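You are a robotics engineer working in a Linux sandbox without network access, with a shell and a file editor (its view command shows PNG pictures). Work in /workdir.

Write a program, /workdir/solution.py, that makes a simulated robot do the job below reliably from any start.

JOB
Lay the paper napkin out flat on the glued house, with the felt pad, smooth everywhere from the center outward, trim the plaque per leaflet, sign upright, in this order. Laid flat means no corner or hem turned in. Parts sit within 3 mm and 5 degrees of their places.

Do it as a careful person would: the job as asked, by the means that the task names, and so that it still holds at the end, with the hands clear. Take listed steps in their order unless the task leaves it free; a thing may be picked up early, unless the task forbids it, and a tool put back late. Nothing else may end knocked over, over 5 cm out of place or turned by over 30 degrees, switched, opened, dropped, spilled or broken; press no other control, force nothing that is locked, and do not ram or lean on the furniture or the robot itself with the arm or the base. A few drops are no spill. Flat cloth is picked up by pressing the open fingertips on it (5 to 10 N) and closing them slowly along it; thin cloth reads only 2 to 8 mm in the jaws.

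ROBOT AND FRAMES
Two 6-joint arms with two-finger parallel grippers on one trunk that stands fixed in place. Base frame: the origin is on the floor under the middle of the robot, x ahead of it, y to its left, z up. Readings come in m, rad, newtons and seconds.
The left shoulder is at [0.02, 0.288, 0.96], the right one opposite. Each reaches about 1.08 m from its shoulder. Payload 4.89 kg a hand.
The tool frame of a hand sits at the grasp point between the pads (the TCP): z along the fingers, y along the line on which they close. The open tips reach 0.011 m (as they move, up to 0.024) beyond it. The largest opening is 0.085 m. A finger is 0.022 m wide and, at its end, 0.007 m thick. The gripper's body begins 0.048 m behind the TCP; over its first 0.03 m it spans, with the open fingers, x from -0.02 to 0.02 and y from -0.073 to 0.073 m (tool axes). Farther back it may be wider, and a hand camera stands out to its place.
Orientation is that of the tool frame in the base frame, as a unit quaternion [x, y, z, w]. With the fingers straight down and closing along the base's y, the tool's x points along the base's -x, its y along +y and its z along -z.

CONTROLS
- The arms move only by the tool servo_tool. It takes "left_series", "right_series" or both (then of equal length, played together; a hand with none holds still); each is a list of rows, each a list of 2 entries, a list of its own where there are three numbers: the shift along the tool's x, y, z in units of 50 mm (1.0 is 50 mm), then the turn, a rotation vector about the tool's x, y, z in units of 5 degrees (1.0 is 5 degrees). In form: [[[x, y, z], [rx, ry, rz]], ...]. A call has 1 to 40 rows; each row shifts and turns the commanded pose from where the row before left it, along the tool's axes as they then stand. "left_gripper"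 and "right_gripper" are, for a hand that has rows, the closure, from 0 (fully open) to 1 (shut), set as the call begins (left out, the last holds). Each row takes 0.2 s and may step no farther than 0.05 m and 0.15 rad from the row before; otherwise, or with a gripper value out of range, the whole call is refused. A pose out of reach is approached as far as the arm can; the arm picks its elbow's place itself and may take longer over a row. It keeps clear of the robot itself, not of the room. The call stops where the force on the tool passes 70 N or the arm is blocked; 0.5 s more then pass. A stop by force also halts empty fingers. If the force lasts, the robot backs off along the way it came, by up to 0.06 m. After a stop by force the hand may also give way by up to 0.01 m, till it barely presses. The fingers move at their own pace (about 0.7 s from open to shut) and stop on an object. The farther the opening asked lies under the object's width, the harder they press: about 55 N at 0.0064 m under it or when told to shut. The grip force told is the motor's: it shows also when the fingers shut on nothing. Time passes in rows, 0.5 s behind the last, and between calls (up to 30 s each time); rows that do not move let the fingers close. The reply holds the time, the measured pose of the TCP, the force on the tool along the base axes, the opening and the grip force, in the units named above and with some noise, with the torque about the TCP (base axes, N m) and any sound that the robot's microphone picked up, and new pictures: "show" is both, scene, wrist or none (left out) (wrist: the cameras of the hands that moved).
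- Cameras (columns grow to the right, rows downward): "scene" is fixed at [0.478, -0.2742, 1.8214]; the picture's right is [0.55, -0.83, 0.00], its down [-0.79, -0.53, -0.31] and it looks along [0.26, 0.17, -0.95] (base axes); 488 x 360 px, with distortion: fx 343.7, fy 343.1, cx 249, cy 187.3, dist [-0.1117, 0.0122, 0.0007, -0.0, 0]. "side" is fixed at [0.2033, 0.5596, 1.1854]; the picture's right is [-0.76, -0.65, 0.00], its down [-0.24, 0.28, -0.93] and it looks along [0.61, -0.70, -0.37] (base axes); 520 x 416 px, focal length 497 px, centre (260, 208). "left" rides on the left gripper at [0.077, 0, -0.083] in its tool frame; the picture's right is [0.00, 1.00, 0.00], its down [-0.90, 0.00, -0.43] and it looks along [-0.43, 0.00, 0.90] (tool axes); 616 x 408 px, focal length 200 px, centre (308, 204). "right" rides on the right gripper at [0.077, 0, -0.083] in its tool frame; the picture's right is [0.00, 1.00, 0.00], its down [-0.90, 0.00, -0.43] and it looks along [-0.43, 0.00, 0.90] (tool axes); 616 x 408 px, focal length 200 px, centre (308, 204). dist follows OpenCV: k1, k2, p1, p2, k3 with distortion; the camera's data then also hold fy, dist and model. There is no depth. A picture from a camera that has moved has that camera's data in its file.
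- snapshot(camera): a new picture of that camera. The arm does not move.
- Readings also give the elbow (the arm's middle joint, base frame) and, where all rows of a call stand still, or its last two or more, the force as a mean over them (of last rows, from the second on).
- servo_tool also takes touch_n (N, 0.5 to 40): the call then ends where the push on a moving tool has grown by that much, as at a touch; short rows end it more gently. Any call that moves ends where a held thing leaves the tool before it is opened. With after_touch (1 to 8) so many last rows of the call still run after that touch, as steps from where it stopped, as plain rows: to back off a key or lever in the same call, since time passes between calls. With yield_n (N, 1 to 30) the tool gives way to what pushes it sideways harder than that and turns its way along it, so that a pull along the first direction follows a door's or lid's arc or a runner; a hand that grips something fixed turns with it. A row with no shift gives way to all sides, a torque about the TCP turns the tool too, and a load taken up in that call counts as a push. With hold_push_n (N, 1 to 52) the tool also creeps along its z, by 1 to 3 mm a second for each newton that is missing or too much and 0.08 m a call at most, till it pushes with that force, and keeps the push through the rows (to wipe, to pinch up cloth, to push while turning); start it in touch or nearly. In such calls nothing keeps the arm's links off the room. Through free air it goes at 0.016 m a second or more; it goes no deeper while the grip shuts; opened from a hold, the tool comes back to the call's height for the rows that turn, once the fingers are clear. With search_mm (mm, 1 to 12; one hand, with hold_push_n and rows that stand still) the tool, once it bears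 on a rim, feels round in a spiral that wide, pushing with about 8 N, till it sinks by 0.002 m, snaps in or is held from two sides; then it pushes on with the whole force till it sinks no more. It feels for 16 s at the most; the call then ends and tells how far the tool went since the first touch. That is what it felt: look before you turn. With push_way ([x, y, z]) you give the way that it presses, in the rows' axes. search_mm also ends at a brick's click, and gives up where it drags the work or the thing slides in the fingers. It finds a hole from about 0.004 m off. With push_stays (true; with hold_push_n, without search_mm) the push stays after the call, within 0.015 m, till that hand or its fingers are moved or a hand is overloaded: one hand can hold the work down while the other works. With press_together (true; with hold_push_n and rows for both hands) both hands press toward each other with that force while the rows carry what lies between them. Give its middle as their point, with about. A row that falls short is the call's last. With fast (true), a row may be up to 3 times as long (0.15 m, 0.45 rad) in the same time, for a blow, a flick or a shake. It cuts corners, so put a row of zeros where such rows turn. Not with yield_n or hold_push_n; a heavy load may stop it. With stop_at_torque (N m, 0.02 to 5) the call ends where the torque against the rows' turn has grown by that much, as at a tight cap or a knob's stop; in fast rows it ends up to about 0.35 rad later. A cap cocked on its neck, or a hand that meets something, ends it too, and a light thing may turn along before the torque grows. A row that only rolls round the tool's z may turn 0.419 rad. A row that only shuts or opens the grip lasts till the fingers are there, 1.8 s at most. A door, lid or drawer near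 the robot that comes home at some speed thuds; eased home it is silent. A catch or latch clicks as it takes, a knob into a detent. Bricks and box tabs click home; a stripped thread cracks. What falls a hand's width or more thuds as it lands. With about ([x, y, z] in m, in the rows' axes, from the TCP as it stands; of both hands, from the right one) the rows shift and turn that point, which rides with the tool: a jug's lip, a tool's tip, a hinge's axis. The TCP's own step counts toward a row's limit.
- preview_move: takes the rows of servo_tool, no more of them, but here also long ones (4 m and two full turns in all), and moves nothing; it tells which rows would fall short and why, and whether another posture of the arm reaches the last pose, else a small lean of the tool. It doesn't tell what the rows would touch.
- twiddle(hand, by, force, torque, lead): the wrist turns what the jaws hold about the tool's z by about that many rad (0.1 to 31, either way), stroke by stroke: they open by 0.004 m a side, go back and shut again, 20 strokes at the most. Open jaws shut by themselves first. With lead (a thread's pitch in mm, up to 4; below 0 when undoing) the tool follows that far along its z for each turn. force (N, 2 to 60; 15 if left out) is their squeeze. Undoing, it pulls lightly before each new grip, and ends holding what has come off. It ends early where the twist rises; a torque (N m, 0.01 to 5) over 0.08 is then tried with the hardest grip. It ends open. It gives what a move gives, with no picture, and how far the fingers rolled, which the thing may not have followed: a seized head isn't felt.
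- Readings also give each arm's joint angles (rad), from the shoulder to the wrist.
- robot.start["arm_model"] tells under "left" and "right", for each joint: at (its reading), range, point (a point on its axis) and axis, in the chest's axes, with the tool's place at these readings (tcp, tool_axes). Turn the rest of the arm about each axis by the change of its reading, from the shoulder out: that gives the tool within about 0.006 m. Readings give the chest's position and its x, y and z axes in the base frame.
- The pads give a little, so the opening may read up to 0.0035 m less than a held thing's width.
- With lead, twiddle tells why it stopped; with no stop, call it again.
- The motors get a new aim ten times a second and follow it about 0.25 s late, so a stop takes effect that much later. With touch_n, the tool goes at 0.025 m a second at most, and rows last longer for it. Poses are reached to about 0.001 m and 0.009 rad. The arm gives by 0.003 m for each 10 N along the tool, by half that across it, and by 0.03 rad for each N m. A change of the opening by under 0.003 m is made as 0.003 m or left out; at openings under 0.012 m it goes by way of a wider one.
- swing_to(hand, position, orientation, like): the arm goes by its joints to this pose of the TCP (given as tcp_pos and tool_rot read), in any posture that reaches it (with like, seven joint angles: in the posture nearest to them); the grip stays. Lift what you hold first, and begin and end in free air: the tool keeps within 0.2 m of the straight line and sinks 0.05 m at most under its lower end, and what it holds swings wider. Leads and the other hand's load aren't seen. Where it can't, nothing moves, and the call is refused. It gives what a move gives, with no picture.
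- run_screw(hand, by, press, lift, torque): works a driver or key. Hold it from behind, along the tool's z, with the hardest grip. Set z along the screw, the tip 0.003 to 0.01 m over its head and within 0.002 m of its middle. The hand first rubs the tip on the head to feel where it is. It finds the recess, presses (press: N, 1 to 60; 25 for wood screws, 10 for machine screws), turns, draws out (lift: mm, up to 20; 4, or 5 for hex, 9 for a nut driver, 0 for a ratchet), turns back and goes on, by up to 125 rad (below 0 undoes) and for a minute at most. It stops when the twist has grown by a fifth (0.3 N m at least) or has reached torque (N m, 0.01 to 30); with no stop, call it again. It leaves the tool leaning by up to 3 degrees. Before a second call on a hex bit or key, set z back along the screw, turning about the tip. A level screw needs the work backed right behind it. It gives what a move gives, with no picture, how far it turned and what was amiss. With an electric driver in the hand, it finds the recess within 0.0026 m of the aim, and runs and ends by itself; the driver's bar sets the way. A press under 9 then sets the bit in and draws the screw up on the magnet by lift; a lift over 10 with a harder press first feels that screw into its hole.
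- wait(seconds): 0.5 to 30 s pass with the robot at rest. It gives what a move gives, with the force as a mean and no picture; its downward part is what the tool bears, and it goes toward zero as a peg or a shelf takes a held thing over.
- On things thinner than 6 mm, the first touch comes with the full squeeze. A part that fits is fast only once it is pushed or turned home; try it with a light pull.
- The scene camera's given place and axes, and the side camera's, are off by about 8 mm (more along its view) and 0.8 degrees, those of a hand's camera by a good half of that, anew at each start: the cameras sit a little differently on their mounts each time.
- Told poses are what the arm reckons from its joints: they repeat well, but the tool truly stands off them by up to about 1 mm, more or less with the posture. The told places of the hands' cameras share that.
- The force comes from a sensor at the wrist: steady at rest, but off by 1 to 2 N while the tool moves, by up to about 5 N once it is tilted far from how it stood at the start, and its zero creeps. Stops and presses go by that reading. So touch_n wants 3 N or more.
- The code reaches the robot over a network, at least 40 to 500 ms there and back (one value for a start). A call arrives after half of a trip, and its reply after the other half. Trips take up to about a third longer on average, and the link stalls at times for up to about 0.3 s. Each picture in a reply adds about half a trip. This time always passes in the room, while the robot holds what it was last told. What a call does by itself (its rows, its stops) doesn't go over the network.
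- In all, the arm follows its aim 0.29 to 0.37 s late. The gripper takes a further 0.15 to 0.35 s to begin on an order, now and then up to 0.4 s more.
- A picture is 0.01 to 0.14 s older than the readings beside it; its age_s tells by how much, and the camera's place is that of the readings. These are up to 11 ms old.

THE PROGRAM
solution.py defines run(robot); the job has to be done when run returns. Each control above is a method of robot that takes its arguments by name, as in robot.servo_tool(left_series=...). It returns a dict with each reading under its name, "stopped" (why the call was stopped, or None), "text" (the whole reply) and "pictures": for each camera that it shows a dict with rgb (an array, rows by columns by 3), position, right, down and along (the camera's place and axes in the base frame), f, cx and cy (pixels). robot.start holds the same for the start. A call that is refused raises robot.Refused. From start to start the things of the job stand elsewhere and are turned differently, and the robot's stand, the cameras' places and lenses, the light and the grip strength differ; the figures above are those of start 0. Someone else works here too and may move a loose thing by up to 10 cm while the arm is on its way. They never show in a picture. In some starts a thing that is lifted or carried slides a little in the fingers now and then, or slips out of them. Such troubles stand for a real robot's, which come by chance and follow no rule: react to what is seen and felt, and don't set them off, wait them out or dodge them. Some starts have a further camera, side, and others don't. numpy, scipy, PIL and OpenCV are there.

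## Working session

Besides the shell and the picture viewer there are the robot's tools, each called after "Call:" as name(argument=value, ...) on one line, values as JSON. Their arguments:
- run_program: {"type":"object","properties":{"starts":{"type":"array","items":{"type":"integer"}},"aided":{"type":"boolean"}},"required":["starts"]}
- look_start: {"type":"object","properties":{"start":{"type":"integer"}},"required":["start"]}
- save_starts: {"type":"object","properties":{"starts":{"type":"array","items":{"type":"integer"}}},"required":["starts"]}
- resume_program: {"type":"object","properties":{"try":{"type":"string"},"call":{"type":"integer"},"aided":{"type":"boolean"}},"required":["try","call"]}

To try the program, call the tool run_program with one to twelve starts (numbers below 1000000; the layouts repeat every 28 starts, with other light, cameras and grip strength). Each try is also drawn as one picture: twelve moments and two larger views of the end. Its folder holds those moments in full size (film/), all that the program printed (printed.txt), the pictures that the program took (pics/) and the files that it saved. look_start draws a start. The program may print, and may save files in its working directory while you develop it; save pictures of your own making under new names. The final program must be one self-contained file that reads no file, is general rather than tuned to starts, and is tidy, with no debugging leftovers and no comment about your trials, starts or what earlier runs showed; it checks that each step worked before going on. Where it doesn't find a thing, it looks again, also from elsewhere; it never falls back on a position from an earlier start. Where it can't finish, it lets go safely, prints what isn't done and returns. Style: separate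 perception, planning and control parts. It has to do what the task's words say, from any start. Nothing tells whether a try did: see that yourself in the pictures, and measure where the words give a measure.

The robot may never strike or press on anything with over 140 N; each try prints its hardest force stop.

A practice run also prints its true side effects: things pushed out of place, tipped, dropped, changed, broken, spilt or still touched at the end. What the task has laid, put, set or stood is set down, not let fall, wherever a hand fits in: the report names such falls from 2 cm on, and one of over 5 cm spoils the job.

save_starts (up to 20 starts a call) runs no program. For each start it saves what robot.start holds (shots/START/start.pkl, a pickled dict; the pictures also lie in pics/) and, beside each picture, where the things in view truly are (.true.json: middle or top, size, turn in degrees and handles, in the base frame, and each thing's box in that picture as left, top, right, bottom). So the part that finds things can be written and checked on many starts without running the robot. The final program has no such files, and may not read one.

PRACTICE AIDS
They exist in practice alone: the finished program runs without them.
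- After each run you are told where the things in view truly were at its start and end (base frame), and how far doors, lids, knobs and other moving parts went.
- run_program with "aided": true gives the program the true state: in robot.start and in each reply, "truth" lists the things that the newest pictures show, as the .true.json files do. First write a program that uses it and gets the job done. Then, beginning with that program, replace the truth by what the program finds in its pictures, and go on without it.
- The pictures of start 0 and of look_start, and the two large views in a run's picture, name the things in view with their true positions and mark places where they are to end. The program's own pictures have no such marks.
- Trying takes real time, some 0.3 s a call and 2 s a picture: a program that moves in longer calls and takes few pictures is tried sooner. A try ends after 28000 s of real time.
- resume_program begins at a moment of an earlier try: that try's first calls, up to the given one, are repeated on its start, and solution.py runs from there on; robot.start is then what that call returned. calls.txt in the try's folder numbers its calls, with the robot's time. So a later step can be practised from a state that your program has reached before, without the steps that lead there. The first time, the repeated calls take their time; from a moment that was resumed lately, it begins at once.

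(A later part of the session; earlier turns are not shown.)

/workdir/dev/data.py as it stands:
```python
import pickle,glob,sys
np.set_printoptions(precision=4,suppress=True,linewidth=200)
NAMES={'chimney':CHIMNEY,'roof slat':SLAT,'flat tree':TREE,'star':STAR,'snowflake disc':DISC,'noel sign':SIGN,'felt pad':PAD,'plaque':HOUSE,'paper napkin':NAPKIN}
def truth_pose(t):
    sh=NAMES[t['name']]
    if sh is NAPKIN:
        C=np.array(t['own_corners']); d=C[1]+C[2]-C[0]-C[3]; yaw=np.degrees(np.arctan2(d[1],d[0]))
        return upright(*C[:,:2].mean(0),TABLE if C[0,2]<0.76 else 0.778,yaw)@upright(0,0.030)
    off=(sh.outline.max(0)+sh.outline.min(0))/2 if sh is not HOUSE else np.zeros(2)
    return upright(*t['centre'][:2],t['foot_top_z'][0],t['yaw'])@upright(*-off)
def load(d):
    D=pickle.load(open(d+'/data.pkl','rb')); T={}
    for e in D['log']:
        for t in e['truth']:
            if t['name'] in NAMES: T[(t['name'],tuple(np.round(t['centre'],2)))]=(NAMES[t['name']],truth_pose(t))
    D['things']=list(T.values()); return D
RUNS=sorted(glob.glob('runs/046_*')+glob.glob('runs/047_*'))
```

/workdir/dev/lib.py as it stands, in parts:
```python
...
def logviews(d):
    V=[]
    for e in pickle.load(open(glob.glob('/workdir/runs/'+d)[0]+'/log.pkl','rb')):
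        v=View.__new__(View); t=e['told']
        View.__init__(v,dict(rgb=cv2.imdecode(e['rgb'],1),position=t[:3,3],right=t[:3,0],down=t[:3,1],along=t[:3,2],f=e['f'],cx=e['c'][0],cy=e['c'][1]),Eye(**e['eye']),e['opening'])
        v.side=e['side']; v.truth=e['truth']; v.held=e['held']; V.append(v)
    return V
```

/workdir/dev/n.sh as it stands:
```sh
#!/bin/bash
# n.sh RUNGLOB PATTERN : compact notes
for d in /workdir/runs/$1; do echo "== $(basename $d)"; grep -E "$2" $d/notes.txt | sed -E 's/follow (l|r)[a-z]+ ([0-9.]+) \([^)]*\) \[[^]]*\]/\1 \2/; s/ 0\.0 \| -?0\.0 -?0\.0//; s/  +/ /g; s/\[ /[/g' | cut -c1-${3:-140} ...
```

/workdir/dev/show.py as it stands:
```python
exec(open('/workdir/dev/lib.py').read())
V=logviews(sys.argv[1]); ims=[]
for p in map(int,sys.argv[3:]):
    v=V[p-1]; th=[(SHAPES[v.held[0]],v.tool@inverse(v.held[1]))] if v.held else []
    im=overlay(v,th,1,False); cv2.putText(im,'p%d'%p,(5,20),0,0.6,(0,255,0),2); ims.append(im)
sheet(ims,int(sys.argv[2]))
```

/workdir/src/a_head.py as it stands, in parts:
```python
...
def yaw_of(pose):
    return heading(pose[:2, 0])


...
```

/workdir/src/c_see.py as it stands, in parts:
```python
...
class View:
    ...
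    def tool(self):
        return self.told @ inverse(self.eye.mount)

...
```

```bash
cd /workdir; python3 - <<'E'
exec(open('dev/lib.py').read())
V=logviews('075_start86')
for p in range(70,77):
    v=V[p-1]; print(p,v.side,np.round(v.tool[:3,3],3),round(yaw_of(v.tool)),[(np.round(t['centre'],3).tolist(),t['yaw'],t.get('tilt')) for t in v.truth if 'flat tree' in t['name']])
E
dev/n.sh 075_start86 '.' 130 | awk '$1>=890 && $1<=940' | grep -vE 'true|nap' | cut -c1-110; python3 dev/show.py 075_start86 3 70 71 72 74 75 76; grep -n . runs/075_start86/calls.txt | awk '{t=$0} /(89[0-9]|90[0-9]|91[0-3])\.[0-9]/' | cut -c1-130 | head -20
```

```text
70 right [0.862 0.019 0.92 ] -180 [([0.943, -0.03, 0.771], 2.0, 0), ([0.994, -0.257, 0.753], -16.0, 0)]
71 right [ 1.006 -0.257  0.881] 180 [([0.943, -0.03, 0.771], 2.0, 0), ([0.994, -0.257, 0.753], -16.0, 0)]
72 right [ 0.996 -0.255  0.804] 75 [([0.943, -0.03, 0.771], 2.0, 0), ([0.994, -0.257, 0.753], -16.0, 0)]
73 right [ 0.995 -0.255  0.77 ] 74 [([0.943, -0.03, 0.771], 2.0, 0), ([0.994, -0.257, 0.753], -16.0, 0)]
74 right [ 0.995 -0.255  0.785] 74 [([0.943, -0.03, 0.771], 2.0, 0), ([0.995, -0.257, 0.768], -16.0, 0)]
75 right [ 0.74  -0.032  0.829] 91 [([0.943, -0.03, 0.771], 2.0, 0), ([0.74, -0.033, 0.811], 1.0, 0)]
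76 right [0.861 0.019 0.919] 180 [([0.939, -0.041, 0.778], -1.0, 18), ([0.74, -0.035, 0.771], 1.0, 0)]
 890 p70 FITTED tree 0.74 (-0.1 0.9 1.7) [-0.1 -1.2 0.0 yaw-1.0 tilt0]
 894 p71 again tree None [('0.58', '[1.7 1.1 0.0 yaw0.4 tilt0]'), ('0.10', '[-2.8 -15.7 0.0 yaw-8.6 tilt0]')]
 894 p71 fetch tree right Grip(x=0, y=4, yaw=90, width=38, tips=4, cost=0.0) lean -24 cost 2.2 
 898 p72 there tree 0.73 (-0.3 0.3 -0.1) [1.5 1.4 0.0 yaw0.3 tilt0]
 902 p73 there tree 0.75 (0.0 0.1 0.0) [1.5 1.5 0.0 yaw0.3 tilt0]
 904 p73 grip 0.0378 39.0 [-0.4 -0.4 0.3] rot0.2 F[-1. -0.8 0.1] 
 906 p74 held tree 0.79 0.81 (0.8 -2.2 -0.1 | 0.0 0.0 -0.3) (0.6 -3.5 -2.8 | -1.6 0.4 -0.3)
 912 p75 held tree 0.80 0.84 (-0.1 -0.0 -0.1 | 0.0 0.0 -0.1) (0.3 -0.6 -1.6 | -0.3 -0.8 -0.1)
 912 p75 near 0.41 (-0.7 0.0 0.3)
 923 p75 touch [0.1 -0.7 6.9] rot0.3 F[-1.2 -0.2 1.7] 
 925 p75 press {} [0.1 -0.6 6.8] rot0.3 F[-3.6 -4. 11.3] 
 928 p75 STOP stopped in row 8 (right hand): it sank and bears again, or is held from two sides; the commanded
 928 p75 press {'search_mm': 4} [-0.4 -0.7 -0.2] rot0.7 F[-0.8 0. 2. ] 
 938 p76 FITTED tree 0.61 (0.1 0.1 -0.2) [-1.1 1.2 0.0 yaw0.0 tilt0]
474:474 890.4 s servo_tool
475:475 890.5 s snapshot
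476:476 893.5 s servo_tool
477:477 893.7 s snapshot
478:478 898.0 s servo_tool
479:479 898.2 s snapshot
480:480 899.9 s servo_tool
481:481 902.0 s servo_tool
482:482 902.1 s snapshot
483:483 904.5 s servo_tool
484:484 906.0 s servo_tool
485:485 906.3 s snapshot
486:486 908.1 s servo_tool
487:487 912.2 s servo_tool
488:488 912.4 s snapshot
489:489 913.9 s servo_tool
```

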